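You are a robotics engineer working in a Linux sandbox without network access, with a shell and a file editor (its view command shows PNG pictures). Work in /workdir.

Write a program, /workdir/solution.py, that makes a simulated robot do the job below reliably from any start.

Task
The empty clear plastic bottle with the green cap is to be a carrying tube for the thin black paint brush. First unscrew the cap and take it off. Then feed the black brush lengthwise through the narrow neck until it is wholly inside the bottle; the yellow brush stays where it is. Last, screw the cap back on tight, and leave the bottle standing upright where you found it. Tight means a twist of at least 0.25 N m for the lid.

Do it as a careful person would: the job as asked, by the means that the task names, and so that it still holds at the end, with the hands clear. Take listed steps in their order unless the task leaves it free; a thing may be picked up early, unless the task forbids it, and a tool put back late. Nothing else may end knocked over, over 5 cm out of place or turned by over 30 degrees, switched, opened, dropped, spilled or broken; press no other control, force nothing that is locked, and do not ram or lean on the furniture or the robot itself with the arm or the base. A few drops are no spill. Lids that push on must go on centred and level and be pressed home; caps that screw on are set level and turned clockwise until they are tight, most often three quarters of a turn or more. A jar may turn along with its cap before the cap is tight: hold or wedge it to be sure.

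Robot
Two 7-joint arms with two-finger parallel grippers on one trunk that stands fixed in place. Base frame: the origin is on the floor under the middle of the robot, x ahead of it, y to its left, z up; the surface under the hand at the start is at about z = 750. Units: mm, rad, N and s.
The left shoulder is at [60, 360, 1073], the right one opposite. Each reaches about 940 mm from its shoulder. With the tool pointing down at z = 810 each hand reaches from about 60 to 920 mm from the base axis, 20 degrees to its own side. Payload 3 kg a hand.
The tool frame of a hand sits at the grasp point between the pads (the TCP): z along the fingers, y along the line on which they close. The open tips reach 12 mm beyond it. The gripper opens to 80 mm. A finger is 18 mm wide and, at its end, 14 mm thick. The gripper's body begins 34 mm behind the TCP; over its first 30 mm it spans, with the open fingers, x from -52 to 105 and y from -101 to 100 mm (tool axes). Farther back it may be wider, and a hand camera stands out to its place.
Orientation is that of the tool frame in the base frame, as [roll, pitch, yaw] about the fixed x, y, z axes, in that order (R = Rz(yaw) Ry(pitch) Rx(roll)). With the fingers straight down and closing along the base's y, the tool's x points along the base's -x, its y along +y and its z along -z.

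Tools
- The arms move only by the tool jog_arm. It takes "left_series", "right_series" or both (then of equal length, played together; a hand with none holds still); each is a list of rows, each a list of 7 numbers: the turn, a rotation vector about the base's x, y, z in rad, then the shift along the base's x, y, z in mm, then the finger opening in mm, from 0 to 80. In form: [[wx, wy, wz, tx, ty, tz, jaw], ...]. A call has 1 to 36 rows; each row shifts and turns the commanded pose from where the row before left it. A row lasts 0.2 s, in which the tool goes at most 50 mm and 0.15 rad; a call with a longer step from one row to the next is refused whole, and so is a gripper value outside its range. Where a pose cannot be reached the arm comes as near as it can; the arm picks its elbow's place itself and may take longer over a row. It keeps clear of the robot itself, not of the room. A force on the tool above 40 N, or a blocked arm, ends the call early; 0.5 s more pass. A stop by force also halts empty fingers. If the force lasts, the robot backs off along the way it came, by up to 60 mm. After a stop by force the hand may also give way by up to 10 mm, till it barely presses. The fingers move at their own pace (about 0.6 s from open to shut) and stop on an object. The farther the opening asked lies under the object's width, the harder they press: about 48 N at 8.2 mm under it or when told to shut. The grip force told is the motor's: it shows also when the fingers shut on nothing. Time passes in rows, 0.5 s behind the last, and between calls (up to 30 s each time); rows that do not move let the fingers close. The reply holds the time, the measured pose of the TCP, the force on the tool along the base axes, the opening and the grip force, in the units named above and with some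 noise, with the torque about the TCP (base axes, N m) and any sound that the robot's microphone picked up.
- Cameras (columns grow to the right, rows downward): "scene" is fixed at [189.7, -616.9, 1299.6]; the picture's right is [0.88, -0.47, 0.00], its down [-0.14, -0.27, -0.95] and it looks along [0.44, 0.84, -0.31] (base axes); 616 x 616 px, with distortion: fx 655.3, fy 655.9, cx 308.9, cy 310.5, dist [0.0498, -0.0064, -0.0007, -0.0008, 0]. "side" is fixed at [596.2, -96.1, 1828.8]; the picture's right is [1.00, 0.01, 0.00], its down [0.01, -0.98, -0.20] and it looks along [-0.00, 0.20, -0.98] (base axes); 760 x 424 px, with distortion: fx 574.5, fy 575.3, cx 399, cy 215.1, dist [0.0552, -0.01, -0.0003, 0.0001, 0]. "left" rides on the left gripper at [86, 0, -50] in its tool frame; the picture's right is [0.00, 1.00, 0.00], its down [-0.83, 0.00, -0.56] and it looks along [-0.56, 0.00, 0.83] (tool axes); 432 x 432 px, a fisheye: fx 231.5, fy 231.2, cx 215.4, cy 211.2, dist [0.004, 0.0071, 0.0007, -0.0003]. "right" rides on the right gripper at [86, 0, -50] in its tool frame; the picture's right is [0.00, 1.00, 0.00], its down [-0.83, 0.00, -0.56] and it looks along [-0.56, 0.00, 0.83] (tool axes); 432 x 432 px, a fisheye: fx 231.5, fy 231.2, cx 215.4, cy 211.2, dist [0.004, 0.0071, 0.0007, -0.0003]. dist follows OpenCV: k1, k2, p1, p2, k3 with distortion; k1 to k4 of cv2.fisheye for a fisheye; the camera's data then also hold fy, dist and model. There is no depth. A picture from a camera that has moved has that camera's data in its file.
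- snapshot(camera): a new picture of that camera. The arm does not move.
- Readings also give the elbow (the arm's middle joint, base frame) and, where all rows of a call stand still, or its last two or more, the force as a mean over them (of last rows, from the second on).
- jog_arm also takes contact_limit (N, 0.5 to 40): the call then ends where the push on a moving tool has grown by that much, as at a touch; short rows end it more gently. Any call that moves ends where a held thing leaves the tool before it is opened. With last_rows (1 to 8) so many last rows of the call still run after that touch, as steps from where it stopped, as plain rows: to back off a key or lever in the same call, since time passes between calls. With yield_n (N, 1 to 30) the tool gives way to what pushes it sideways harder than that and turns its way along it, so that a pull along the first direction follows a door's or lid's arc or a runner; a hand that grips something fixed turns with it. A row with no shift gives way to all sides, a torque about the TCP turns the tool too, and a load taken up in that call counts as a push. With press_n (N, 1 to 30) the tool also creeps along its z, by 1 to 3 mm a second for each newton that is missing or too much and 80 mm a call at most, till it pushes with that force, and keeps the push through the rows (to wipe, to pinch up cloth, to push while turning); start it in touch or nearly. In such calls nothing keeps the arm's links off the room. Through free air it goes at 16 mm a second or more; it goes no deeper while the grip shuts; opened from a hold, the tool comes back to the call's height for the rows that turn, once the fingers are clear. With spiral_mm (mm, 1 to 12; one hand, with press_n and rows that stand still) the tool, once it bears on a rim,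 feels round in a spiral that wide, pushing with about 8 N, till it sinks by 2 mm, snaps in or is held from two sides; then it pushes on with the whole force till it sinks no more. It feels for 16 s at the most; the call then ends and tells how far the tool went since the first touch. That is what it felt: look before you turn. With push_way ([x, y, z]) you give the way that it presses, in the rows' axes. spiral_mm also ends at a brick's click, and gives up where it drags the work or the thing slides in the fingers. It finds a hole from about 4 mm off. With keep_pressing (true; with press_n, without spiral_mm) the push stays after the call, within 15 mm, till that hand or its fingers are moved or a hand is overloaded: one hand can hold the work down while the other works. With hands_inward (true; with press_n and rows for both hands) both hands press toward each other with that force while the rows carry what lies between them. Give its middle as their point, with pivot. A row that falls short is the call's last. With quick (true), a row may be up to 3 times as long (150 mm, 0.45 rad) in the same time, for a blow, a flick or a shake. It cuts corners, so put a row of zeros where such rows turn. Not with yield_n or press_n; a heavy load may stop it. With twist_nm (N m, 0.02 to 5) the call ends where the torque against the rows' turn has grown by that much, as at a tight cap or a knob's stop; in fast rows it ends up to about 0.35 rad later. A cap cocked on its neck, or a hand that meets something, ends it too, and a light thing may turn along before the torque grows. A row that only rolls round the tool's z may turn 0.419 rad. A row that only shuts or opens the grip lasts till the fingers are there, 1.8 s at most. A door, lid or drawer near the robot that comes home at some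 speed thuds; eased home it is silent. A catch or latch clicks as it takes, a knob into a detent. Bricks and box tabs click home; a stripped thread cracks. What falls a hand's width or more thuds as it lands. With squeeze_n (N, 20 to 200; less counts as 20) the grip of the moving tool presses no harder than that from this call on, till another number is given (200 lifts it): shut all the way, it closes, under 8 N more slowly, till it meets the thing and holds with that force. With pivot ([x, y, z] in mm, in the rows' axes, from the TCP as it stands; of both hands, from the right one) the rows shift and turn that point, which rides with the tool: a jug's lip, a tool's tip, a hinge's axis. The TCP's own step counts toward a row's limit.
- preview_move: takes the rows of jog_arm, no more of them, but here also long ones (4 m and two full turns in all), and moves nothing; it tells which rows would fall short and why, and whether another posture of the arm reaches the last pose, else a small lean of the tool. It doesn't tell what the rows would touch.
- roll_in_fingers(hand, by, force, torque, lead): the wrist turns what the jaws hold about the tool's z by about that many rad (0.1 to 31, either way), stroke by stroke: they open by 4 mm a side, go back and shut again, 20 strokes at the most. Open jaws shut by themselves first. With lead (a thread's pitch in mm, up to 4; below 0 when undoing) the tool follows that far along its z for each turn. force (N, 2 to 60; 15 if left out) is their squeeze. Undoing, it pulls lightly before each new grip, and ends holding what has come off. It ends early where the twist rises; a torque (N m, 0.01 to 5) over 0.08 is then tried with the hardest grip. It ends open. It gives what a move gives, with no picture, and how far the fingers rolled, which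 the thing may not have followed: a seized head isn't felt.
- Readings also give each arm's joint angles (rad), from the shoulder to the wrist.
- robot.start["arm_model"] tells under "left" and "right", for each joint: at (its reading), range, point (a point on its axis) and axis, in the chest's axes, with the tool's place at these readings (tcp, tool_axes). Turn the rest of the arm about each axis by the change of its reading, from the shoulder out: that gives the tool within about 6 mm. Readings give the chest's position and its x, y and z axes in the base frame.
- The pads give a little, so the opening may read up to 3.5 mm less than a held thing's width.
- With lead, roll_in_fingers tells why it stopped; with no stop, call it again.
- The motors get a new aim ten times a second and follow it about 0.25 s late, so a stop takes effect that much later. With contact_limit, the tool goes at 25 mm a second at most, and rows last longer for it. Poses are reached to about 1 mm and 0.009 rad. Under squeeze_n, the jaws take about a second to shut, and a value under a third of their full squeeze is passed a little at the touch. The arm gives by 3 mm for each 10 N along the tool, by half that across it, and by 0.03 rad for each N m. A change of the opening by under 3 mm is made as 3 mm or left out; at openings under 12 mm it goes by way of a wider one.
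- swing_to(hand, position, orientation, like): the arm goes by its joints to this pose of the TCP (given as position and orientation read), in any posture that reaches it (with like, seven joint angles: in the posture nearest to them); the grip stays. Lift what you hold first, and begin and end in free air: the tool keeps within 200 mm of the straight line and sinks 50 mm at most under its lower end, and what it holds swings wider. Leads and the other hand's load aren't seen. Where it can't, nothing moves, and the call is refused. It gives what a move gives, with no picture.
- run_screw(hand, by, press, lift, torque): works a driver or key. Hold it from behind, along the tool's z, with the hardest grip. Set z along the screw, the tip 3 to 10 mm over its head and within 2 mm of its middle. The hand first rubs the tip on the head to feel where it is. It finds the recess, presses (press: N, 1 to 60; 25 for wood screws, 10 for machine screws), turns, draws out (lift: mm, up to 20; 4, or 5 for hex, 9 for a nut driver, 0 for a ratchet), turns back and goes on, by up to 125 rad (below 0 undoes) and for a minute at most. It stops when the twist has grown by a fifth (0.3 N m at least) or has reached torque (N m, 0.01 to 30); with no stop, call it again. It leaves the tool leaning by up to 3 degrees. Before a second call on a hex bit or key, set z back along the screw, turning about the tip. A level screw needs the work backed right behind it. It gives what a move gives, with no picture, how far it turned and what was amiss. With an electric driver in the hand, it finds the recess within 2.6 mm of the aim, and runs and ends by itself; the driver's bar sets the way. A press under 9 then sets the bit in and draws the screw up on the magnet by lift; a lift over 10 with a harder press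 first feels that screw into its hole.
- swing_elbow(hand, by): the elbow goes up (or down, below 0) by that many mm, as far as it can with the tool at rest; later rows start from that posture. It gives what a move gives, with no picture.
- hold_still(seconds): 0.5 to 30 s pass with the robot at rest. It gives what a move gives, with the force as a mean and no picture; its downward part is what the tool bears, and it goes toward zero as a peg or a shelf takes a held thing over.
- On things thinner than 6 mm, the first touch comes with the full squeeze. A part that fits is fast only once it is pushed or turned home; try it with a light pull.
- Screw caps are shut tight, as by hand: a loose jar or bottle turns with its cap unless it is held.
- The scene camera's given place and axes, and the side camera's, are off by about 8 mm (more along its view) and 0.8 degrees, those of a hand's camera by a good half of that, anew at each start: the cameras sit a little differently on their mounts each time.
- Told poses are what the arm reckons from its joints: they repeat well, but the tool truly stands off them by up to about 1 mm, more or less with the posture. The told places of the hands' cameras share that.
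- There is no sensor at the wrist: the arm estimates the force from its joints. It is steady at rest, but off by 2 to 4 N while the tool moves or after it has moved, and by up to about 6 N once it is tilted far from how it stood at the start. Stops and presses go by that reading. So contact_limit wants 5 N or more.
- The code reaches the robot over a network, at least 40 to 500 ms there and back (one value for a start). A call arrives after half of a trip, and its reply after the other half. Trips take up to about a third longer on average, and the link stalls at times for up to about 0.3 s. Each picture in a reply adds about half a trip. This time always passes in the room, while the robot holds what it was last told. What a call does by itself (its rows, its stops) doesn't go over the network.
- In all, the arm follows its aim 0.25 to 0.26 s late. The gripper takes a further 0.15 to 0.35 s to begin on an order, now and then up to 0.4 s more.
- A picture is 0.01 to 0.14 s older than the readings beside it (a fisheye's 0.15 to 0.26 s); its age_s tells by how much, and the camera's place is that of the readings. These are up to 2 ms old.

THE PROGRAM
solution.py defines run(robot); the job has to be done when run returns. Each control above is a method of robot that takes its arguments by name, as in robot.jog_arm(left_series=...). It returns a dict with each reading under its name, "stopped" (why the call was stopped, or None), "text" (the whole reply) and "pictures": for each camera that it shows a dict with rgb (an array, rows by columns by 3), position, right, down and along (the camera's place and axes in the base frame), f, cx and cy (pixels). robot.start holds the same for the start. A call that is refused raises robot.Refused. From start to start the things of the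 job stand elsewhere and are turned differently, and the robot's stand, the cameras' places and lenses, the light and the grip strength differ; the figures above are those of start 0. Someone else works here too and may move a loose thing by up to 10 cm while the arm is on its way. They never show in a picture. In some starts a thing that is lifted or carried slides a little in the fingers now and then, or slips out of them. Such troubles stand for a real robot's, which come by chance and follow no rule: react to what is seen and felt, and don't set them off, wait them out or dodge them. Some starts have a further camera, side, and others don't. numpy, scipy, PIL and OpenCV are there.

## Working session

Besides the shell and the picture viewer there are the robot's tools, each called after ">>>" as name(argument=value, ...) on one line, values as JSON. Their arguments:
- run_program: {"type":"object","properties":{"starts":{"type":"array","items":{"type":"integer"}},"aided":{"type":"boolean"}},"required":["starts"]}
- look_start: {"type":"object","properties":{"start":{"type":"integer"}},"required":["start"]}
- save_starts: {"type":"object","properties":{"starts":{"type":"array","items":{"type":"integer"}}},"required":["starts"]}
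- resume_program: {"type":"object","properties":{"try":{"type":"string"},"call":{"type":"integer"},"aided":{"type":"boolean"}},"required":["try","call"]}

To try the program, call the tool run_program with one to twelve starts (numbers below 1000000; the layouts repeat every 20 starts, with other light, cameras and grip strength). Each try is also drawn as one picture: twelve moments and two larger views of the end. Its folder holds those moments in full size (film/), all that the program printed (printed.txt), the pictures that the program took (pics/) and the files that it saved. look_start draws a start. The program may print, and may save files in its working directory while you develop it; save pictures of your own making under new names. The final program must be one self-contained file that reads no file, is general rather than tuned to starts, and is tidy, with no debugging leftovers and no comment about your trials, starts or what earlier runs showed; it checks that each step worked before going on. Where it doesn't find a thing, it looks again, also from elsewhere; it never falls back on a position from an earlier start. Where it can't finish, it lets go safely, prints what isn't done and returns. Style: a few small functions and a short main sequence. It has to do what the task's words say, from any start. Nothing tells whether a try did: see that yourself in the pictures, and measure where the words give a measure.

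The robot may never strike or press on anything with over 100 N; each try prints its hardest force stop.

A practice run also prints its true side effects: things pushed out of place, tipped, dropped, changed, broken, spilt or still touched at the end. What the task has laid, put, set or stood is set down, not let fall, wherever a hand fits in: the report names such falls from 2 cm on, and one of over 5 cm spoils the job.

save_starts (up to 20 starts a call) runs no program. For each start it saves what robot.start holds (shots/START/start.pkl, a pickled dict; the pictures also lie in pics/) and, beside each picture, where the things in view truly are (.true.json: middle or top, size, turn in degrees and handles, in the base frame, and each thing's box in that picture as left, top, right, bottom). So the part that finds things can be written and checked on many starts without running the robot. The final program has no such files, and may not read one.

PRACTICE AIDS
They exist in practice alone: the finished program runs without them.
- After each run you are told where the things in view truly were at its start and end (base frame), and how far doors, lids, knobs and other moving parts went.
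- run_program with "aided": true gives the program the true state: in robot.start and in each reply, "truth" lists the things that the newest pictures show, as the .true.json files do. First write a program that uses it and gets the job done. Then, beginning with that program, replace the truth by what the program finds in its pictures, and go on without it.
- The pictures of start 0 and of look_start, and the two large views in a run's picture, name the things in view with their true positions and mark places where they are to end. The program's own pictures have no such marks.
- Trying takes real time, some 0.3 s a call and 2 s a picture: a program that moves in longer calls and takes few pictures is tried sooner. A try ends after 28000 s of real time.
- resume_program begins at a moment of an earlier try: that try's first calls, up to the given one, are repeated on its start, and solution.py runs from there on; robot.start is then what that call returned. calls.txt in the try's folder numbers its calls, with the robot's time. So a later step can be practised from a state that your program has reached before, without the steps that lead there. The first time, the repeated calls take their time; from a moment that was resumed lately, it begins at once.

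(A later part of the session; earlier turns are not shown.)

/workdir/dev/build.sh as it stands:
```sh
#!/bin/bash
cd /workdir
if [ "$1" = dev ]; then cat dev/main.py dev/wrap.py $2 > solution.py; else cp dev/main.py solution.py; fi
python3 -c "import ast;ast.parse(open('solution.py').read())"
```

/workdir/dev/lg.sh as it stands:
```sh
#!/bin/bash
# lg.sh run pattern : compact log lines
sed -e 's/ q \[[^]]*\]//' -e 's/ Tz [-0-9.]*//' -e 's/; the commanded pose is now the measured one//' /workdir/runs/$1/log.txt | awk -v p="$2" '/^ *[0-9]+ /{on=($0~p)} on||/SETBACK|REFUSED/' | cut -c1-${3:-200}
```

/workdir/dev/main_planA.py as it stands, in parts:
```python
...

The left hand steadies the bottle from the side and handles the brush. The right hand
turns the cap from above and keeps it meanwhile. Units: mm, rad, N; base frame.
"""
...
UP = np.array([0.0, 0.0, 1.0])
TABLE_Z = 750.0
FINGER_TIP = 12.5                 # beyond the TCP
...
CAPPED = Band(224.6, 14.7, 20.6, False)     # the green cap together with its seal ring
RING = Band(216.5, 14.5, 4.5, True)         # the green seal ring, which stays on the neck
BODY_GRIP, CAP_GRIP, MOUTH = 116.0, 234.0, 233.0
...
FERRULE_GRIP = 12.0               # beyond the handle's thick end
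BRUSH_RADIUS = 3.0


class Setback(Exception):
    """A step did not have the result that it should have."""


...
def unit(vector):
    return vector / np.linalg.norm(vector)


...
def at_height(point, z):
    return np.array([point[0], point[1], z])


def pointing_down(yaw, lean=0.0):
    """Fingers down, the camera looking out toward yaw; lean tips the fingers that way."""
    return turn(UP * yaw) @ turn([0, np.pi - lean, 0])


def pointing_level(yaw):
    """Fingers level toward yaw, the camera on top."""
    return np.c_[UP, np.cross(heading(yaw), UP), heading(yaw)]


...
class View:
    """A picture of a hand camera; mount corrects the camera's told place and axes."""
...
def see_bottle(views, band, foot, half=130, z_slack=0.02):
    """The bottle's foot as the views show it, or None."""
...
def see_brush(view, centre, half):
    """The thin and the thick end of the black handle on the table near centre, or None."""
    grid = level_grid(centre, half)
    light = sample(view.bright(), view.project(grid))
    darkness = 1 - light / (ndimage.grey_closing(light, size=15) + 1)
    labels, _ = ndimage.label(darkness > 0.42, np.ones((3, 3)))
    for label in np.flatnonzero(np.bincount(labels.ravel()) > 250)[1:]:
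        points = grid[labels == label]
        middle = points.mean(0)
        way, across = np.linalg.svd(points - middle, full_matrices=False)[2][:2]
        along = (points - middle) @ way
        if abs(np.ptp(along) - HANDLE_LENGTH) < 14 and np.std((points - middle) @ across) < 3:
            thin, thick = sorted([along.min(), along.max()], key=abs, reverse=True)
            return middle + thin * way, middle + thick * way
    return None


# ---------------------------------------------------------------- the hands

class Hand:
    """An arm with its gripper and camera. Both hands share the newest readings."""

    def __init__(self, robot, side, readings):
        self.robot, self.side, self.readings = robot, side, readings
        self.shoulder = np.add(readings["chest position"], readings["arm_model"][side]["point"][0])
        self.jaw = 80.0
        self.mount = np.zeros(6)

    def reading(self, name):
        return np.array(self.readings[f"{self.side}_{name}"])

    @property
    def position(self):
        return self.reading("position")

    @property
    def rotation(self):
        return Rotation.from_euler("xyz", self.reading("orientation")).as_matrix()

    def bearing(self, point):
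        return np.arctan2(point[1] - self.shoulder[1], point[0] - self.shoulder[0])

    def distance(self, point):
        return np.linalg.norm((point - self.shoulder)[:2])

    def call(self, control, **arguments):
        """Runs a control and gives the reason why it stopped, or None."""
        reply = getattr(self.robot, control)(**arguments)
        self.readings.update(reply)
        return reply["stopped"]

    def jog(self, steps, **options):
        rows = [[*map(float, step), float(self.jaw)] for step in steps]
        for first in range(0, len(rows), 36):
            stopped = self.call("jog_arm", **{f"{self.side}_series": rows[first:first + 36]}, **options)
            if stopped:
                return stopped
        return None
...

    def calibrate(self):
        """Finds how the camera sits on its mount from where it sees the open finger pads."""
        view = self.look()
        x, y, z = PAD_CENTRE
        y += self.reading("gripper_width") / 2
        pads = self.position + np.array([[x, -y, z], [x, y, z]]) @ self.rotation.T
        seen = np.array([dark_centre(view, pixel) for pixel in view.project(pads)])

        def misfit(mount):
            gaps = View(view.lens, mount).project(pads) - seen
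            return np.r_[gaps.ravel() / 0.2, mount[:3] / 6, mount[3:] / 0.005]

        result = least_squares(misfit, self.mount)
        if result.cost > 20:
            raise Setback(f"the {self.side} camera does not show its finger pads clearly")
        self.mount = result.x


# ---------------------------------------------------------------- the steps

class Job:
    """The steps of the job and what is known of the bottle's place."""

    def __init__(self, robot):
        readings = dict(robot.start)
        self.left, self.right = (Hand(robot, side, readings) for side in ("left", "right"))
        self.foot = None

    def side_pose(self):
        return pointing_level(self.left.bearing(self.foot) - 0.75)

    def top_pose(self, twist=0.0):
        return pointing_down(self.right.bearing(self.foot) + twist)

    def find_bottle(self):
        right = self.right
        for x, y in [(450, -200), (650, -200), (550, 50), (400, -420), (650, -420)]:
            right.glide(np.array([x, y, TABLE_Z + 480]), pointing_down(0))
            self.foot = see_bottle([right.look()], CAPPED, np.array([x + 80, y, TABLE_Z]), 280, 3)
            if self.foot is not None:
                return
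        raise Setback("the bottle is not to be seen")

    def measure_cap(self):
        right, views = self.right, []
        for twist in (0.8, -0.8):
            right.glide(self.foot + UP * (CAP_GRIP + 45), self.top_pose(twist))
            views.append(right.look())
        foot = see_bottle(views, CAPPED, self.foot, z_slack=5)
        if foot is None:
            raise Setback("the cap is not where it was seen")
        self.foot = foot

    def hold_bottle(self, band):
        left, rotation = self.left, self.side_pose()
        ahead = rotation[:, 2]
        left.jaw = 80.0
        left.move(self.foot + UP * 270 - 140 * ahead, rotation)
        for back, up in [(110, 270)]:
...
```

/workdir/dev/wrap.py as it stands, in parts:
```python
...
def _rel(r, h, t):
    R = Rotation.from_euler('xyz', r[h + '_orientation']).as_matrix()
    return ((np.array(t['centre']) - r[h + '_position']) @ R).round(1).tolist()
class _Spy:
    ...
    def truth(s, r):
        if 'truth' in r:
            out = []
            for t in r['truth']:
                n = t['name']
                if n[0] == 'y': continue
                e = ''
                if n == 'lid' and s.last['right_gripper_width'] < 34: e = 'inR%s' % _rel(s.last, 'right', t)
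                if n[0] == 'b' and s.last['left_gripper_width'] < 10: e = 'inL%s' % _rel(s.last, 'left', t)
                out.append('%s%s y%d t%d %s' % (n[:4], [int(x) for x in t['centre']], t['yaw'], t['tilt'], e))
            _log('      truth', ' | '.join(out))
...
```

View /tmp/a.png

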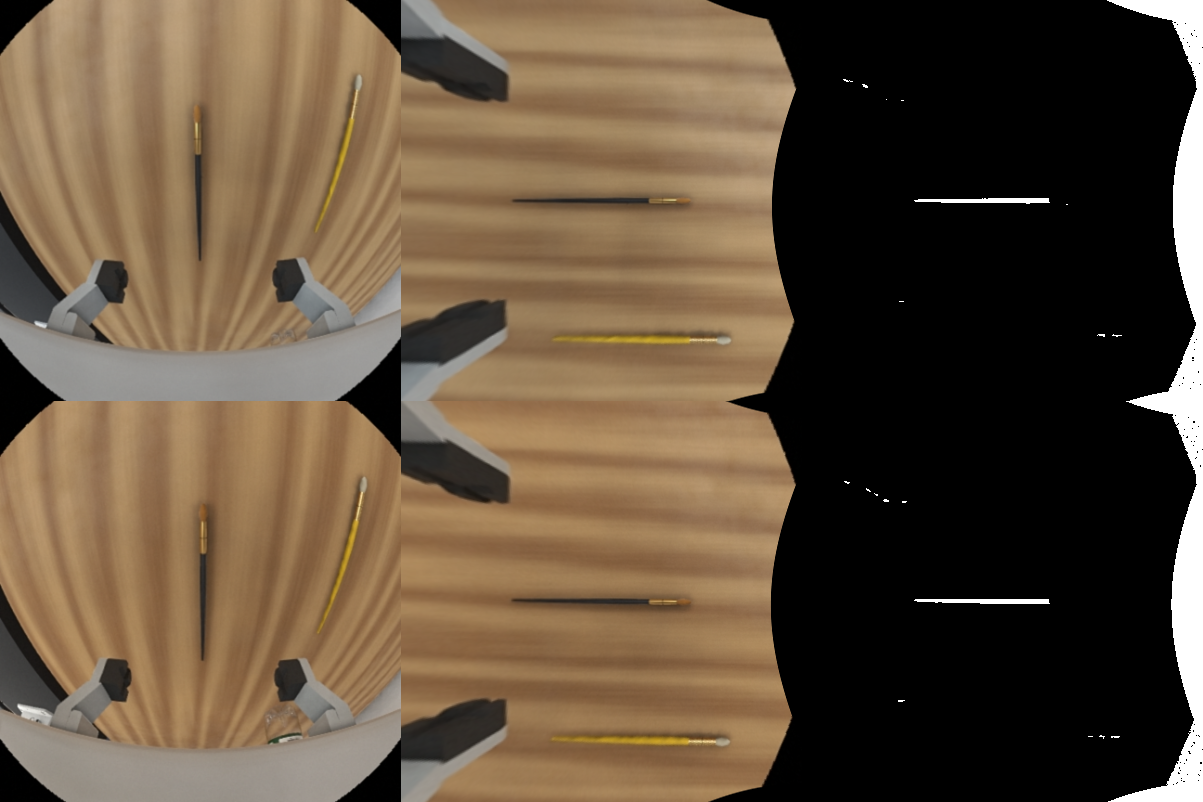

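```bash
cd /workdir; python3 - <<'E'
s=open('dev/main_planA.py').read()
head=s[:s.index("# ---------------------------------------------------------------- the hands")]
head=head.replace('''The left hand steadies the bottle from the side and handles the brush. The right hand
turns the cap from above and keeps it meanwhile. Units: mm, rad, N; base frame.''','''The right hand takes the bottle from the side, stands it where the left hand reaches it
well, holds it there and puts it back at the end. The left hand handles the cap and the
brush. Units: mm, rad, N; base frame.''')
head=head.replace('''BRUSH_RADIUS = 3.0
''','''BRUSH_RADIUS = 3.0

WORK_PLACE = np.array([500.0, -190.0, TABLE_Z])
CAP_PLACE = np.array([590.0, -50.0, TABLE_Z])
CAP_YAW = -2.1                    # turns the left hand's slim side to the bottle
''')
head=head.replace('''    darkness = 1 - light / (ndimage.grey_closing(light, size=15) + 1)
    labels, _ = ndimage.label(darkness > 0.42, np.ones((3, 3)))''','''    labels, _ = ndimage.label(light < 0.62 * ndimage.grey_closing(light, size=15) - 8, np.ones((3, 3)))''')
body='''# ---------------------------------------------------------------- the hands

class Hand:
    """An arm with its gripper and camera. Both hands share the newest readings."""

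    def __init__(self, robot, side, readings):
        self.robot, self.side, self.readings = robot, side, readings
        self.shoulder = np.add(readings["chest position"], readings["arm_model"][side]["point"][0])
        self.jaw = 80.0
        self.mount = np.zeros(6)

    def reading(self, name):
        return np.array(self.readings[f"{self.side}_{name}"])

    @property
    def position(self):
        return self.reading("position")

    @property
    def rotation(self):
        return Rotation.from_euler("xyz", self.reading("orientation")).as_matrix()

    def level_at(self, point):
        """A level pose for that point, turned inward so far that the wrist has room."""
        way = (point - self.shoulder)[:2]
        inward = np.interp(np.linalg.norm(way), [300, 900], [1.85, 0.45])
        return pointing_level(np.arctan2(way[1], way[0]) - np.sign(self.shoulder[1]) * inward)

    def call(self, control, **arguments):
        """Runs a control and gives the reason why it stopped, or None."""
        reply = getattr(self.robot, control)(**arguments)
        self.readings.update(reply)
        return reply["stopped"]

    def jog(self, steps, **options):
        rows = [[*map(float, step), float(self.jaw)] for step in steps]
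        for first in range(0, len(rows), 36):
            stopped = self.call("jog_arm", **{f"{self.side}_series": rows[first:first + 36]}, **options)
            if stopped:
                return stopped
        return None

    def glide(self, position, rotation=None, pace=40.0, **options):
        """Goes straight toward a pose, easing in and out; pace is the longest row."""
        rotation = self.rotation if rotation is None else rotation
        way = np.r_[Rotation.from_matrix(rotation @ self.rotation.T).as_rotvec(), position - self.position]
        count = 1 + int(np.pi / 2 * max(np.linalg.norm(way[:3]) / 0.145, np.linalg.norm(way[3:]) / pace))
        shares = -np.diff(np.cos(np.linspace(0, np.pi, count + 1))) / 2
        return self.jog(np.outer(shares, way), **options)

    def move(self, position, rotation=None, **options):
        """Goes to a pose and makes sure of having come there."""
        for _ in range(2):
            stopped = self.glide(position, rotation, **options)
            if stopped:
                raise Setback(f"the {self.side} hand was stopped: {stopped}")
            if np.linalg.norm(position - self.position) < 3:
                return
        raise Setback(f"the {self.side} hand does not reach {position.round()}")

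    def touch_down(self, depth):
        """Sinks until it meets something; tells whether it did."""
        return bool(self.jog([[0, 0, 0, 0, 0, -2]] * int(depth / 2), contact_limit=5))

    def open(self, width):
        self.jaw = width
        self.jog([np.zeros(6)])

    def grip(self, force, least, most):
        """Shuts the fingers and makes sure that a thing of the expected width is in them."""
        self.jaw = 0.0
        self.jog([np.zeros(6)], squeeze_n=force)
        if not least < self.reading("gripper_width") < most:
            raise Setback(f"the {self.side} hand shut to {self.reading('gripper_width')} mm")

    def look(self):
        self.call("hold_still", seconds=0.5)
        return View(self.robot.snapshot(camera=self.side)["pictures"][self.side], self.mount)

'''
body+=s[s.index("    def calibrate(self):"):s.index("# ---------------------------------------------------------------- the steps")]
body+='''# ---------------------------------------------------------------- the steps

class Job:
    """The steps of the job and what is known of the bottle's place."""

    def __init__(self, robot):
        readings = dict(robot.start)
        self.left, self.right = (Hand(robot, side, readings) for side in ("left", "right"))
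        self.foot = self.home = None

    def find_bottle(self):
        for x, y in [(450, -200), (650, -200), (550, 50), (400, -420), (650, -420)]:
            self.right.glide(np.array([x, y, TABLE_Z + 480]), pointing_down(0))
            self.foot = see_bottle([self.right.look()], CAPPED, np.array([x + 80, y, TABLE_Z]), 280)
            if self.foot is not None:
                return
        raise Setback("the bottle is not to be seen")

    def face_bottle(self, back, up):
        rotation = self.right.level_at(self.foot)
        self.right.move(self.foot + UP * up - back * rotation[:, 2], rotation)
        foot = see_bottle([self.right.look()], CAPPED, self.foot)
        if foot is None or np.linalg.norm(foot - self.foot) > 25:
            raise Setback("the bottle is not where it was seen")
        self.foot = foot

    def hold_bottle(self):
        right = self.right
        self.face_bottle(75, 225)
        right.move(self.foot + UP * BODY_GRIP - 3 * right.rotation[:, 2], pace=18)
        right.grip(25, 50, 68)

    def stand_bottle(self, foot):
        right, rotation = self.right, self.right.level_at(foot)
        right.move(right.position + UP * 12, pace=6)
        right.move(foot + UP * (BODY_GRIP + 12) - 3 * rotation[:, 2], rotation, pace=20)
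        if not right.touch_down(20):
            raise Setback("the bottle did not meet the table")
        self.foot = foot
        right.open(80)
        right.move(right.position - 60 * rotation[:, 2] + UP * 20, pace=15)

    def fetch_bottle(self):
        self.find_bottle()
        self.face_bottle(130, 360)
        self.hold_bottle()
        self.home = self.foot
        self.stand_bottle(WORK_PLACE)
        self.hold_bottle()

    def measure_bottle(self, band):
        left, views = self.left, []
        left.jaw = 80.0
        for yaw in (CAP_YAW + 1.8, CAP_YAW):
            left.move(self.foot + UP * (CAP_GRIP + 45), pointing_down(yaw))
            views.append(left.look())
        foot = see_bottle(views, band, self.foot, 25, z_slack=5)
        if foot is not None:
            self.foot = foot

    def take_cap_off(self):
        left = self.left
        left.move(self.foot + UP * 400, pointing_down(CAP_YAW + 1.8))
        self.measure_bottle(CAPPED)
        left.jaw = 50.0
        left.move(self.foot + UP * (CAP_GRIP + 20))
        left.move(self.foot + UP * CAP_GRIP, pace=8)
        left.grip(40, 27, 34)
        left.look()
        for _ in range(3):
            stopped = left.call("roll_in_fingers", hand="left", by=-15, force=30, lead=-3)
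            if "come off" in (stopped or ""):
                break
        else:
            raise Setback(f"the cap does not come off: {stopped}")
        left.move(left.position + UP * 25, pace=8)
        left.look()
        left.move(left.position, pointing_down(CAP_YAW + 1.2))
        left.move(at_height(CAP_PLACE, left.position[2]), pointing_down(CAP_YAW))
        left.move(CAP_PLACE + UP * 28)
        left.touch_down(20)
        left.look()
        left.open(50)
        left.move(CAP_PLACE + UP * 290)
        self.measure_bottle(RING)

    def pick_brush(self):
        left = self.left
        left.jaw = 80.0
        for x, y in [(480, 170), (650, 170), (480, -50)]:
            left.glide(np.array([x, y, TABLE_Z + 320]), pointing_down(0))
            ends = see_brush(left.look(), np.array([x + 20, y, TABLE_Z + BRUSH_RADIUS]), 300)
            if ends:
                break
        else:
            raise Setback("the black brush is not to be seen")
        thin, thick = ends
        way = unit(thin - thick)
        left.move(at_height(thick + way * 20, TABLE_Z + 115), pointing_down(np.arctan2(way[1], way[0])))
        ends = see_brush(left.look(), (thin + thick) / 2, 200)
        if not ends:
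            raise Setback("the black brush is not where it was seen")
        thin, thick = ends
        way = unit(thin - thick)
        rotation = pointing_down(np.arctan2(way[1], way[0]))
        left.jaw = 26.0
        left.move(at_height(thick - way * FERRULE_GRIP, TABLE_Z + FINGER_TIP + 10), rotation, pace=25)
        if not left.touch_down(18):
            raise Setback("the table was not felt")
        left.jog([[0, 0, 0, 0, 0, 0.7]])
        left.grip(30, 2, 9)
        self.tip = (thin - left.position) @ left.rotation
        left.look()
        left.move(left.position + UP * 40, pace=15)

    def feed_brush(self):
        left = self.left
        rotation = left.level_at(self.foot)
        left.move(np.array([500, 180, TABLE_Z + 230]), pointing_down(0.2))
        left.move(left.position, rotation)
        left.move(self.foot + UP * (MOUTH + 20) - rotation @ self.tip - 125 * rotation[:, 2], rotation)
        left.look()
        self.right.look()
        left.move(self.foot + UP * (MOUTH + 15) - rotation @ self.tip, rotation)
        left.look()
        left.move(at_height(left.position, self.foot[2] + MOUTH + 15), rotation, pace=12)
        left.look()
        left.open(16)
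        left.look()
        left.move(left.position + UP * 40 - 100 * rotation[:, 2])
        left.look()
        self.right.look()

    def put_cap_on(self):
        left = self.left
        left.move(left.position + UP * 80, pointing_down(CAP_YAW + 1.8))
        self.measure_bottle(RING)
        left.move(CAP_PLACE + UP * 280, pointing_down(CAP_YAW))
        left.look()
        for yaw in (CAP_YAW + 1.0, CAP_YAW):
            left.move(CAP_PLACE + UP * 70, pointing_down(yaw))
            left.look()
        left.jaw = 50.0
        left.move(CAP_PLACE + UP * 14.5, pace=15)
        left.grip(40, 27, 34)
        left.look()
        left.move(CAP_PLACE + UP * 265)
        left.move(self.foot + UP * (CAP_GRIP + 30), pointing_down(CAP_YAW))
        left.look()
        for _ in range(4):
            left.move(self.foot + UP * (CAP_GRIP + 26))
            left.jog([[0, 0, 0, 0, 0, -2]] * 5, contact_limit=5)
        left.touch_down(24)
        left.look()
        if left.position[2] > self.foot[2] + CAP_GRIP + 7:
            left.jog([np.zeros(6)] * 3, press_n=8, spiral_mm=5)
        if left.position[2] > self.foot[2] + CAP_GRIP + 7:
            raise Setback("the cap does not go onto the neck")
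        stopped = left.call("roll_in_fingers", hand="left", by=15, force=30, lead=3, torque=0.45)
        if "torque asked" not in (stopped or ""):
            raise Setback(f"the cap did not get tight: {stopped}")
        left.jaw = 60.0
        left.move(left.position + UP * 45, pace=15)
        self.measure_bottle(CAPPED)
        left.move(np.array([450, 250, TABLE_Z + 450]), pointing_down(-0.5))


def run(robot):
    job = Job(robot)
    try:
        job.left.calibrate()
        job.right.calibrate()
        job.left.move(np.array([450, 300, 1200.0]), pointing_down(0))
        job.fetch_bottle()
        job.take_cap_off()
        job.pick_brush()
        job.feed_brush()
        job.put_cap_on()
        job.stand_bottle(job.home)
        job.face_bottle(130, 300)
    except (Setback, robot.Refused) as reason:
        print(f"Not done: {reason}")
'''
open('dev/main.py','w').write(head+body)
w=open('dev/wrap.py').read()
w=w.replace("if n == 'lid' and s.last['right_gripper_width'] < 34: e = 'inR%s' % _rel(s.last, 'right', t)","if n == 'lid' and 25 < s.last['left_gripper_width'] < 34: e = 'in%s' % _rel(s.last, 'left', t)")
open('dev/wrap.py','w').write(w)
E
dev/build.sh dev
```

```text
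(no output)
```

>>> run_program(starts=[0,4,7,11,14,19], aided=true)

```text
start 0: the program ran to its end; ended at 311 s after 142 calls; force stops 0; side effects: none; picture: runs/009_start0/film.png
truly, at the start (base frame, mm): soda bottle middle [782.0, -27.0, 866.0], turned -64.0 degrees; black paint brush middle [530.0, 200.0, 753.0], turned 180.0 degrees; lid middle [782.0, -27.0, 978.0], turned -64.0 degrees
truly, at the end (base frame, mm): soda bottle middle [782.0, -26.0, 866.0], turned -71.0 degrees; black paint brush middle [782.0, -19.0, 844.0], turned -60.0 degrees; lid middle [782.0, -26.0, 979.0], turned -157.0 degrees

start 4: the program ran to its end; ended at 277 s after 142 calls; force stops 0; side effects: none; picture: runs/009_start4/film.png
truly, at the start (base frame, mm): soda bottle middle [337.0, -244.0, 866.0], turned 9.0 degrees; black paint brush middle [480.0, 150.0, 753.0], turned -180.0 degrees; lid middle [337.0, -244.0, 978.0], turned 9.0 degrees
truly, at the end (base frame, mm): soda bottle middle [340.0, -245.0, 866.0], turned 5.0 degrees; black paint brush middle [341.0, -238.0, 844.0], turned 6.0 degrees; lid middle [340.0, -245.0, 979.0], turned -82.0 degrees

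start 7: the program ran to its end; ended at 234 s after 126 calls; force stops 0; side effects: soda was pushed out of place; soda is still touched; soda/cap is still touched; picture: runs/009_start7/film.png
truly, at the start (base frame, mm): soda bottle middle [570.0, -54.0, 866.0], turned 154.0 degrees; black paint brush middle [480.0, 150.0, 753.0], turned 180.0 degrees; lid middle [570.0, -54.0, 978.0], turned 154.0 degrees
truly, at the end (base frame, mm): soda bottle middle [489.0, -196.0, 867.0], turned 166.0 degrees; black paint brush middle [493.0, -193.0, 844.0], turned -14.0 degrees; lid middle [486.0, -195.0, 982.0], turned -18.0 degrees; yellow paint brush middle [620.0, 190.0, 753.0], turned 180.0 degrees
Not done: the cap does not go onto the neck
['SETBACK the cap does not go onto the neck']

start 11: the program ran to its end; ended at 295 s after 140 calls; force stops 0; side effects: soda is still touched; picture: runs/009_start11/film.png
truly, at the start (base frame, mm): soda bottle middle [753.0, -160.0, 866.0], turned 177.0 degrees; black paint brush middle [480.0, 150.0, 753.0], turned -180.0 degrees; lid middle [753.0, -160.0, 978.0], turned 177.0 degrees
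truly, at the end (base frame, mm): soda bottle middle [753.0, -157.0, 869.0], turned 170.0 degrees; black paint brush middle [758.0, -153.0, 846.0], turned -60.0 degrees; lid middle [753.0, -155.0, 981.0], turned 75.0 degrees; yellow paint brush middle [620.0, 190.0, 753.0], turned -180.0 degrees
Not done: the bottle did not meet the table
['SETBACK the bottle did not meet the table']

start 14: the program ran to its end; ended at 307 s after 144 calls; force stops 0; side effects: none; picture: runs/009_start14/film.png
truly, at the start (base frame, mm): soda bottle middle [462.0, -309.0, 866.0], turned -141.0 degrees; black paint brush middle [480.0, 100.0, 753.0], turned -180.0 degrees; lid middle [462.0, -309.0, 978.0], turned -141.0 degrees
truly, at the end (base frame, mm): soda bottle middle [471.0, -310.0, 866.0], turned -142.0 degrees; black paint brush middle [482.0, -244.0, 753.0], turned 99.0 degrees; lid middle [471.0, -310.0, 978.0], turned 117.0 degrees

start 19: the program ran to its end; ended at 22 s after 14 calls; force stops 0; side effects: none; picture: runs/009_start19/film.png
truly, at the start (base frame, mm): soda bottle middle [357.0, -121.0, 866.0], turned 154.0 degrees; black paint brush middle [480.0, 150.0, 753.0], turned 180.0 degrees; lid middle [357.0, -121.0, 978.0], turned 154.0 degrees
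truly, at the end (base frame, mm): soda bottle middle [357.0, -121.0, 866.0], turned 154.0 degrees; black paint brush middle [480.0, 150.0, 753.0], turned 180.0 degrees; lid middle [357.0, -121.0, 978.0], turned 154.0 degrees
Not done: the bottle is not where it was seen
['SETBACK the bottle is not where it was seen']
```

```bash
cd /workdir; dev/lg.sh 009_start4 . 170 | grep -v -e fit_green -e snap | sed -e 's/stopped in row//' -e 's/jog_ //' | awk '/truth/{next}1' | cut -c1-150
```

```text
  5 t5  L [449.2, 299.7, 1200.1] w 80.0 F [-1.2, -0.5, -0.6]   
  6 t8 fetch_bottle/find_bottle R [449.7, -199.8, 1230.2] w 80.0 F [0.4, -1.1, 0.2]   
       see_bottle [338.63, -243.85, 750.0]
  9 t13 fetch_bottle/face_bottle R [420.5, -345.7, 1110.0] w 80.0 F [6.0, -3.4, -4.2]   
       see_bottle [337.79, -245.1, 750.0]
 12 t16 fetch_bottle/hold_bottle/face_bottle R [383.6, -304.8, 974.2] w 80.0 F [6.8, -3.9, -2.1]   
       see_bottle [338.44, -245.23, 750.0]
 15 t20 fetch_bottle/hold_bottle R [340.2, -247.7, 866.5] w 80.0 F [6.0, -2.6, -3.5]   
 16 t22 fetch_bottle/hold_bottle R [340.2, -247.3, 866.5] w 60.2 F [6.3, -1.5, -3.0] {'squeeze_n': 25}  
 17 t23 fetch_bottle/stand_bottle R [340.4, -247.3, 878.5] w 60.2 F [5.4, -1.7, -4.1]   
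 18 t27 fetch_bottle/stand_bottle R [500.6, -192.4, 878.0] w 60.2 F [4.7, -3.2, -3.8]   
 19 t29 fetch_bottle/stand_bottle R [500.3, -192.3, 866.5] w 60.2 F [5.2, -2.7, -2.8] {'contact_limit': 5}  STOP  8 (right hand): the force on the too
 20 t30 fetch_bottle/stand_bottle R [500.3, -192.3, 866.4] w 80.0 F [5.4, -2.7, -3.2]   
 21 t32 fetch_bottle/stand_bottle R [515.1, -251.3, 886.9] w 80.0 F [5.0, -1.9, -3.6]   
 22 t33 fetch_bottle/hold_bottle/face_bottle R [519.2, -262.3, 974.8] w 80.0 F [6.5, -1.3, -3.1]   
       see_bottle [499.93, -189.31, 750.0]
 25 t37 fetch_bottle/hold_bottle R [500.5, -192.7, 866.0] w 80.0 F [5.1, -2.0, -2.5]   
 26 t39 fetch_bottle/hold_bottle R [500.5, -192.8, 866.0] w 60.2 F [5.1, -2.0, -2.3] {'squeeze_n': 25}  
 27 t43 take_cap_off L [500.3, -189.3, 1150.8] w 80.0 F [-2.8, 1.3, 1.9]   
 28 t45 take_cap_off/measure_bottle L [499.8, -189.3, 1029.4] w 80.0 F [-1.9, 2.1, 0.6]   
 31 t51 take_cap_off/measure_bottle L [500.0, -189.1, 1028.8] w 80.0 F [-1.3, 0.1, -0.1]   
       see_bottle [499.28, -188.27, 750.58]
 34 t53 take_cap_off L [499.1, -188.2, 1005.1] w 50.0 F [-1.5, -0.4, -0.1]   
 35 t55 take_cap_off L [499.3, -188.9, 984.3] w 50.0 F [-1.7, 0.5, 1.4]   
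 36 t56 take_cap_off L [499.1, -188.8, 984.4] w 30.5 F [-1.5, 0.4, 1.3] {'squeeze_n': 40}  
 39 t88 take_cap_off roll L [499.4, -186.8, 993.2] w 30.8 F [-3.0, 0.4, -0.4] {'by': -15, 'force': 30, 'lead': -3} ['fingers rolled: -6.126', 'strokes
 40 t90 take_cap_off L [499.4, -186.6, 1018.3] w 30.5 F [-1.8, 0.1, 0.5]   
 43 t95 take_cap_off L [498.9, -187.2, 1018.2] w 30.5 F [-0.7, 0.9, -0.4]   
 44 t98 take_cap_off L [590.4, -49.4, 1018.0] w 30.5 F [-2.2, 1.0, 0.7]   
 45 t101 take_cap_off L [589.9, -50.1, 777.7] w 30.5 F [-1.2, 0.7, -0.5]   
 46 t103 take_cap_off L [590.4, -50.5, 764.1] w 30.5 F [-3.4, 2.0, 0.1] {'contact_limit': 5}  STOP  9 (left hand): the force on the tool changed by as
 49 t106 take_cap_off L [590.4, -50.5, 764.1] w 49.5 F [-3.3, 1.8, -0.1]   
 50 t108 take_cap_off L [589.3, -50.0, 1040.0] w 49.5 F [-0.3, -0.5, -1.0]   
 51 t113 take_cap_off/measure_bottle L [499.6, -187.7, 1029.4] w 79.5 F [-0.2, 1.6, 0.7]   
 54 t118 take_cap_off/measure_bottle L [500.3, -188.3, 1030.0] w 79.5 F [-2.5, 1.1, -0.1]   
       see_bottle [499.16, -186.79, 750.69]
 57 t125 pick_brush L [478.9, 170.8, 1069.3] w 79.5 F [-1.6, -0.6, 0.1]   
       see_brush [[478.79, 68.0, 753.0], [479.6, 194.01, 753.0]]
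 60 t130 pick_brush L [479.3, 173.8, 865.4] w 79.5 F [0.1, -0.8, 1.4]   
       see_brush [[479.46, 63.0, 753.0], [480.26, 196.02, 753.0]]
 63 t133 pick_brush L [480.3, 208.2, 772.3] w 25.8 F [-1.9, 0.2, 0.5]   
 64 t135 pick_brush L [480.7, 208.5, 762.5] w 25.8 F [-1.1, 2.0, 2.1] {'contact_limit': 5}  STOP  7 (left hand): the force on the tool changed by as m
 65 t136 pick_brush L [480.5, 208.7, 763.1] w 25.8 F [-1.5, 1.6, 0.6]   
 66 t138 pick_brush L [480.4, 208.7, 763.5] w 4.5 F [-1.1, 1.4, 0.5] {'squeeze_n': 30}  
 69 t140 pick_brush L [480.3, 208.4, 802.8] w 4.5 F [0.0, -0.1, 0.7]   
 70 t145 feed_brush L [499.8, 179.5, 979.8] w 4.5 F [1.1, -0.3, 1.0]   
 71 t150 feed_brush L [500.0, 179.8, 980.3] w 4.5 F [-3.5, -3.4, -0.6]   
 72 t153 feed_brush L [531.1, -55.7, 1149.0] w 4.5 F [-2.5, -1.8, -0.6]   
 77 t157 feed_brush L [501.1, -175.8, 1144.1] w 4.5 F [-1.6, -2.0, -2.0]   
 80 t162 feed_brush L [501.7, -176.6, 998.9] w 4.5 F [-2.2, -2.6, 1.5]   
 83 t165 feed_brush L [501.6, -176.6, 998.9] w 16.5 F [-2.2, -2.6, 1.6]  ['heard: thud'] 
 86 t167 feed_brush L [524.6, -78.4, 1038.5] w 16.5 F [-1.9, -3.0, -0.4]   
 91 t175 put_cap_on L [525.5, -78.8, 1118.4] w 16.5 F [-1.3, -0.1, 1.1]   
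 92 t177 put_cap_on/measure_bottle L [498.6, -187.0, 1030.2] w 80.0 F [-1.0, 2.6, 1.4]   
 95 t182 put_cap_on/measure_bottle L [498.6, -187.0, 1029.5] w 80.0 F [-1.9, -0.7, 0.1]   
       see_bottle [499.21, -187.14, 750.58]
 98 t186 put_cap_on L [590.1, -48.8, 1029.9] w 80.0 F [-1.1, 0.5, -1.4]   
101 t189 put_cap_on L [589.7, -50.7, 820.2] w 80.0 F [-1.3, 0.3, 1.9]   
104 t193 put_cap_on L [589.9, -49.4, 820.3] w 80.0 F [-3.0, -1.7, 1.4]   
107 t197 put_cap_on L [590.4, -50.3, 764.5] w 49.2 F [-2.9, -0.1, 0.8]   
108 t198 put_cap_on L [590.4, -50.3, 764.4] w 30.5 F [-2.9, -0.1, 0.8] {'squeeze_n': 40}  
111 t202 put_cap_on L [589.9, -49.9, 1014.2] w 30.5 F [-1.8, -0.8, 0.8]   
112 t204 put_cap_on L [498.9, -187.2, 1014.9] w 30.5 F [0.5, 1.0, -0.6]   
115 t206 put_cap_on L [499.2, -187.6, 1010.8] w 30.5 F [-0.9, 0.2, 1.2]   
116 t207 put_cap_on L [499.6, -187.4, 1000.7] w 30.5 F [-1.3, 0.2, 0.9] {'contact_limit': 5}  
117 t208 put_cap_on L [499.2, -186.7, 1010.5] w 30.5 F [-2.5, 0.9, -1.6]   
118 t210 put_cap_on L [499.1, -186.8, 1000.4] w 30.5 F [-0.2, -0.4, 1.0] {'contact_limit': 5}  
119 t210 put_cap_on L [499.2, -186.7, 1010.4] w 30.5 F [-1.3, -1.0, -1.5]   
120 t212 put_cap_on L [499.1, -186.7, 1000.6] w 30.5 F [-1.1, 0.5, 2.5] {'contact_limit': 5}  
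121 t213 put_cap_on L [499.2, -187.0, 1010.7] w 30.5 F [-1.7, 0.9, -1.1]   
122 t214 put_cap_on L [499.6, -187.1, 1000.6] w 30.5 F [-1.8, 0.9, 1.5] {'contact_limit': 5}  
123 t217 put_cap_on L [498.6, -187.7, 987.9] w 30.5 F [-1.4, 0.9, 0.7] {'contact_limit': 5}  STOP  10 (left hand): the force on the tool changed by as
126 t245 put_cap_on roll L [499.4, -187.7, 985.4] w 47.8 F [-1.3, 0.4, -0.4] {'by': 15, 'force': 30, 'lead': 3, 'torque': 0.45} ['fingers rolled: 4.74
127 t247 put_cap_on L [499.3, -187.7, 1030.5] w 59.8 F [-1.2, 0.4, -0.8]   
128 t253 put_cap_on/measure_bottle L [499.1, -188.0, 1030.3] w 79.8 F [-2.4, 0.7, 1.9]   
131 t259 put_cap_on/measure_bottle L [499.4, -186.8, 1029.1] w 79.8 F [-1.7, 1.0, 1.4]   
       see_bottle [498.27, -188.38, 751.17]
134 t264 put_cap_on L [450.6, 250.2, 1199.9] w 79.8 F [-0.5, -0.4, -0.3]   
135 t266 stand_bottle R [500.4, -192.4, 878.1] w 60.0 F [6.9, -2.9, -4.5]   
136 t269 stand_bottle R [340.4, -247.6, 878.1] w 60.0 F [7.7, -4.2, -4.1]   
137 t271 stand_bottle R [340.5, -247.5, 865.9] w 60.0 F [8.1, -4.7, -2.7] {'contact_limit': 5}  STOP  8 (right hand): the force on the tool changed by
138 t272 stand_bottle R [340.5, -247.5, 865.8] w 80.0 F [8.0, -4.6, -3.2]   
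139 t274 stand_bottle R [377.6, -294.0, 885.9] w 80.0 F [7.4, -3.6, -1.8]   
140 t276 face_bottle R [419.0, -348.2, 1050.5] w 80.0 F [7.1, -2.2, -3.3]   
       see_bottle [341.07, -246.68, 750.0]
```

View /workdir/runs/009_start4/film.png

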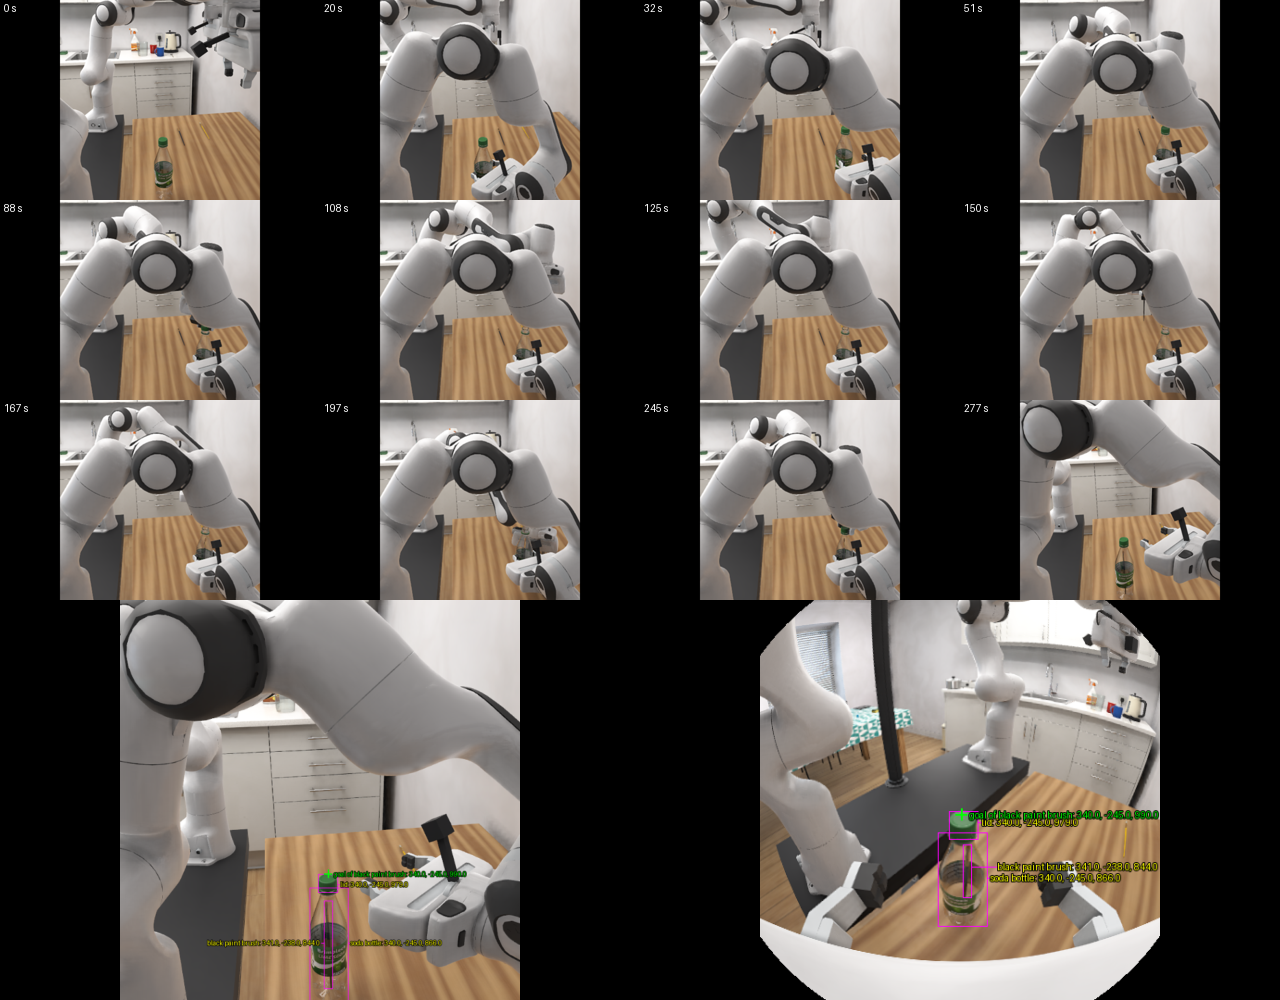

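```bash
cd /workdir; f(){ dev/lg.sh $1 "$2" 220 | grep -v -e fit_green -e snap | sed -e 's/stopped in row//' -e 's/jog_ //' -e 's/the force on the tool changed.*/touch/' -e "s/{'contact_limit': 5}/CL/" | cut -c1-150; }; echo 7; f 009_start7 'fetch|take_cap' | tail -42;  f 009_start7 'put_cap' | tail -9; echo 11; f 009_start11 ' stand_b'; echo 19; dev/lg.sh 009_start19 . | tail -12 | cut -c1-120; echo 14; dev/lg.sh 009_start14 'feed|pick' | grep -e truth -e heard | cut -c1-150
```

```text
7
       see_bottle [569.19, -53.58, 750.0]
 12 t15 fetch_bottle/hold_bottle/face_bottle R [579.3, -127.6, 974.2] w 80.0 F [1.5, 0.0, 0.8]   
      truth soda[570, -54, 866] y154 t0  | blac[480, 150, 753] y180 t89  | lid[570, -54, 978] y154 t0 
       see_bottle [569.82, -53.96, 750.0]
 15 t20 fetch_bottle/hold_bottle R [570.6, -56.9, 866.1] w 80.0 F [1.3, -0.7, 1.5]   
 16 t21 fetch_bottle/hold_bottle R [570.4, -56.9, 866.2] w 60.2 F [1.3, -0.8, 1.7] {'squeeze_n': 25}  
 17 t23 fetch_bottle/stand_bottle R [570.4, -56.9, 878.0] w 60.2 F [0.0, -2.1, 0.6]   
 18 t26 fetch_bottle/stand_bottle R [500.5, -193.1, 878.2] w 59.5 F [0.5, -0.2, 0.8]   
 19 t28 fetch_bottle/stand_bottle R [500.1, -192.6, 862.9] w 59.5 F [0.7, 0.4, 2.1] CL  STOP  10 (right hand): touch
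 20 t30 fetch_bottle/stand_bottle R [500.1, -192.6, 862.9] w 80.0 F [0.5, 0.3, 2.2]   
 21 t32 fetch_bottle/stand_bottle R [514.9, -251.3, 882.9] w 80.0 F [0.7, -1.3, 1.1]   
 22 t33 fetch_bottle/hold_bottle/face_bottle R [518.2, -262.9, 975.0] w 80.0 F [0.7, 0.6, 0.8]   
      truth soda[491, -197, 866] y166 t0  | blac[480, 150, 753] y180 t89  | lid[491, -197, 978] y166 t0 
       see_bottle [491.15, -196.48, 750.0]
 25 t37 fetch_bottle/hold_bottle R [492.6, -199.8, 866.3] w 80.0 F [0.7, -2.1, 0.9]   
 26 t39 fetch_bottle/hold_bottle R [492.6, -199.8, 866.3] w 60.1 F [0.8, -2.1, 1.0] {'squeeze_n': 25}  
 27 t43 take_cap_off L [490.3, -196.6, 1150.7] w 80.0 F [1.1, 1.5, 1.5]   
 28 t45 take_cap_off/measure_bottle L [491.4, -196.5, 1028.3] w 80.0 F [0.9, -0.2, 1.2]   
      truth soda[491, -196, 867] y166 t0  | blac[480, 150, 753] y180 t89  | lid[491, -196, 979] y166 t0 
 31 t51 take_cap_off/measure_bottle L [491.6, -196.8, 1028.7] w 80.0 F [1.2, 0.3, 1.1]   
      truth soda[491, -196, 867] y166 t0  | blac[480, 150, 753] y180 t89  | lid[491, -196, 979] y166 t0 
       see_bottle [491.7, -196.32, 751.41]
 34 t53 take_cap_off L [492.1, -196.6, 1005.4] w 50.0 F [0.4, 0.4, 1.1]   
 35 t54 take_cap_off L [491.3, -195.9, 985.1] w 50.0 F [1.2, 0.4, 0.7]   
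 36 t56 take_cap_off L [491.3, -196.0, 985.2] w 30.5 F [1.3, 0.0, 0.9] {'squeeze_n': 40}  
      truth soda[491, -196, 867] y166 t0  | blac[480, 150, 753] y180 t89  | lid[491, -196, 979] y166 t0 in[-0.2, -0.3, 6.2]
 39 t88 take_cap_off roll L [491.7, -197.1, 995.1] w 30.8 F [1.8, 0.0, 0.7] {'by': -15, 'force': 30, 'lead': -3} ['fingers rolled: -6.126', 'strokes: 
 40 t89 take_cap_off L [491.6, -197.1, 1019.2] w 30.6 F [1.6, -0.2, 0.6]   
      truth soda[491, -196, 867] y166 t0  | blac[480, 150, 753] y180 t89  | lid[491, -197, 1013] y158 t0 in[0.4, 0.6, 6.2]
 43 t95 take_cap_off L [491.6, -197.0, 1019.2] w 30.6 F [1.5, 0.5, 1.9]   
 44 t98 take_cap_off L [590.5, -50.2, 1019.4] w 30.6 F [1.4, 0.2, 2.4]   
 45 t101 take_cap_off L [589.3, -50.5, 778.1] w 30.5 F [1.3, 1.1, 1.7]   
 46 t103 take_cap_off L [589.6, -50.1, 765.0] w 30.5 F [2.2, -0.3, 1.4] CL  STOP  9 (left hand): touch
      truth soda[491, -196, 867] y166 t0  | blac[480, 150, 753] y180 t89  | lid[589, -50, 758] y-16 t1 in[-0.0, -0.7, 7.0]
 49 t106 take_cap_off L [589.6, -50.3, 765.0] w 50.5 F [2.2, -0.4, 1.2]   
 50 t108 take_cap_off L [589.4, -50.0, 1039.6] w 50.5 F [1.5, 0.0, 0.6]   
 51 t113 take_cap_off/measure_bottle L [492.1, -196.9, 1030.4] w 80.0 F [0.8, -0.4, 0.1]   
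      truth soda[491, -196, 867] y166 t0  | blac[480, 150, 753] y180 t89  | lid[590, -50, 758] y-16 t0 
 54 t119 take_cap_off/measure_bottle L [492.1, -196.5, 1030.4] w 80.0 F [2.1, 0.2, 0.2]   
      truth soda[491, -196, 867] y166 t0  | blac[480, 150, 753] y180 t89  | lid[590, -50, 758] y-16 t0 
       see_bottle [491.37, -196.13, 751.28]
SETBACK the cap does not go onto the neck
118 t209 put_cap_on L [491.0, -196.5, 1000.0] w 30.4 F [0.8, 1.2, 0.3] CL  
119 t210 put_cap_on L [491.6, -196.5, 1011.0] w 30.4 F [0.8, -0.4, 1.0]   
120 t212 put_cap_on L [492.1, -196.5, 1000.9] w 30.4 F [1.2, 1.4, 1.1] CL  
121 t212 put_cap_on L [491.9, -196.2, 1010.4] w 30.4 F [1.3, 0.5, 0.4]   
122 t214 put_cap_on L [491.2, -196.7, 1000.8] w 30.4 F [1.6, 0.5, 0.2] CL  
123 t216 put_cap_on L [491.8, -196.5, 992.6] w 30.4 F [2.4, 0.0, 0.9] CL  STOP  6 (left hand): touch
      truth soda[491, -197, 867] y166 t0  | blac[495, -193, 844] y-14 t6  | lid[491, -197, 982] y-18 t0 in[-0.8, -0.5, 10.5]
126 t234 put_cap_on L [486.8, -194.7, 992.6] w 30.4 F [10.9, -1.5, 7.6] {'press_n': 8, 'spiral_mm': 5} ['the left tool went since the first touch: [-5
SETBACK the cap does not go onto the neck
11
138 t288 stand_bottle R [509.7, -197.4, 877.6] w 58.4 F [-0.4, 2.4, -1.4]   
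139 t292 stand_bottle R [749.7, -164.2, 877.2] w 57.0 F [-0.8, 2.4, -2.7]   
140 t295 stand_bottle R [750.5, -164.3, 857.2] w 57.0 F [-0.8, 3.7, -2.5] CL  
SETBACK the bottle did not meet the table
19
       see_bottle [356.15, -121.08, 750.0]
  9 t16 fetch_bottle/face_bottle jog_ R [446.2, -214.3, 1110.3] w 80.0 F [-0.2, -3.1, -0.7]   
 11 fetch_bottle/face_bottle snap right #3
      truth soda[357, -121, 866] y154 t0  | blac[480, 150, 753] y180 t89  | lid[357, -121, 978] y154 t0 
       fit_green [[355.59, -118.84, 750.0], 0.98]
       see_bottle [355.59, -118.84, 750.0]
 12 t20 fetch_bottle/hold_bottle/face_bottle jog_ R [408.4, -172.7, 974.2] w 80.0 F [1.7, -4.0, 0.3]   
 14 fetch_bottle/hold_bottle/face_bottle snap right #4
      truth soda[357, -121, 866] y154 t0  | blac[480, 150, 753] y180 t89  | lid[357, -121, 978] y154 t0 
       fit_green [[356.94, -120.07, 750.0], 0.53]
       see_bottle None
SETBACK the bottle is not where it was seen
14
      truth soda[501, -189, 867] y-136 t0  | blac[480, 100, 753] y-180 t89  | lid[590, -49, 758] y34 t0 
      truth soda[501, -189, 867] y-136 t0  | blac[480, 100, 753] y-180 t89  | lid[590, -49, 758] y34 t0 
      truth soda[501, -189, 867] y-136 t0  | blac[481, 100, 753] y180 t90 inL[-58.5, -0.0, 10.8] | lid[590, -49, 758] y34 t0 
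      truth soda[501, -189, 867] y-136 t0  | blac[528, -73, 1093] y-16 t7 inL[-57.7, -0.2, 17.3] | lid[590, -49, 758] y34 t0 
      truth soda[501, -189, 867] y-136 t0  | blac[528, -73, 1093] y-16 t7 inL[-57.7, -0.2, 17.2] | lid[590, -49, 758] y34 t0 
      truth soda[501, -189, 867] y-136 t0  | blac[500, -195, 1088] y-15 t7 inL[-57.7, -0.6, 17.4] | lid[590, -49, 758] y34 t0 
      truth soda[500, -187, 868] y-136 t4  | blac[497, -204, 948] y-13 t15 inL[-49.7, 0.2, 26.9] | lid[590, -49, 758] y34 t0 
      truth soda[501, -190, 868] y-137 t3  | blac[487, -229, 814] y5 t45  | lid[590, -49, 758] y34 t0 
      truth soda[501, -190, 868] y-137 t3  | blac[482, -244, 753] y99 t89  | lid[590, -49, 758] y34 t0 
      truth soda[501, -190, 868] y-137 t3  | blac[482, -244, 753] y99 t89  | lid[590, -49, 758] y34 t0 
```

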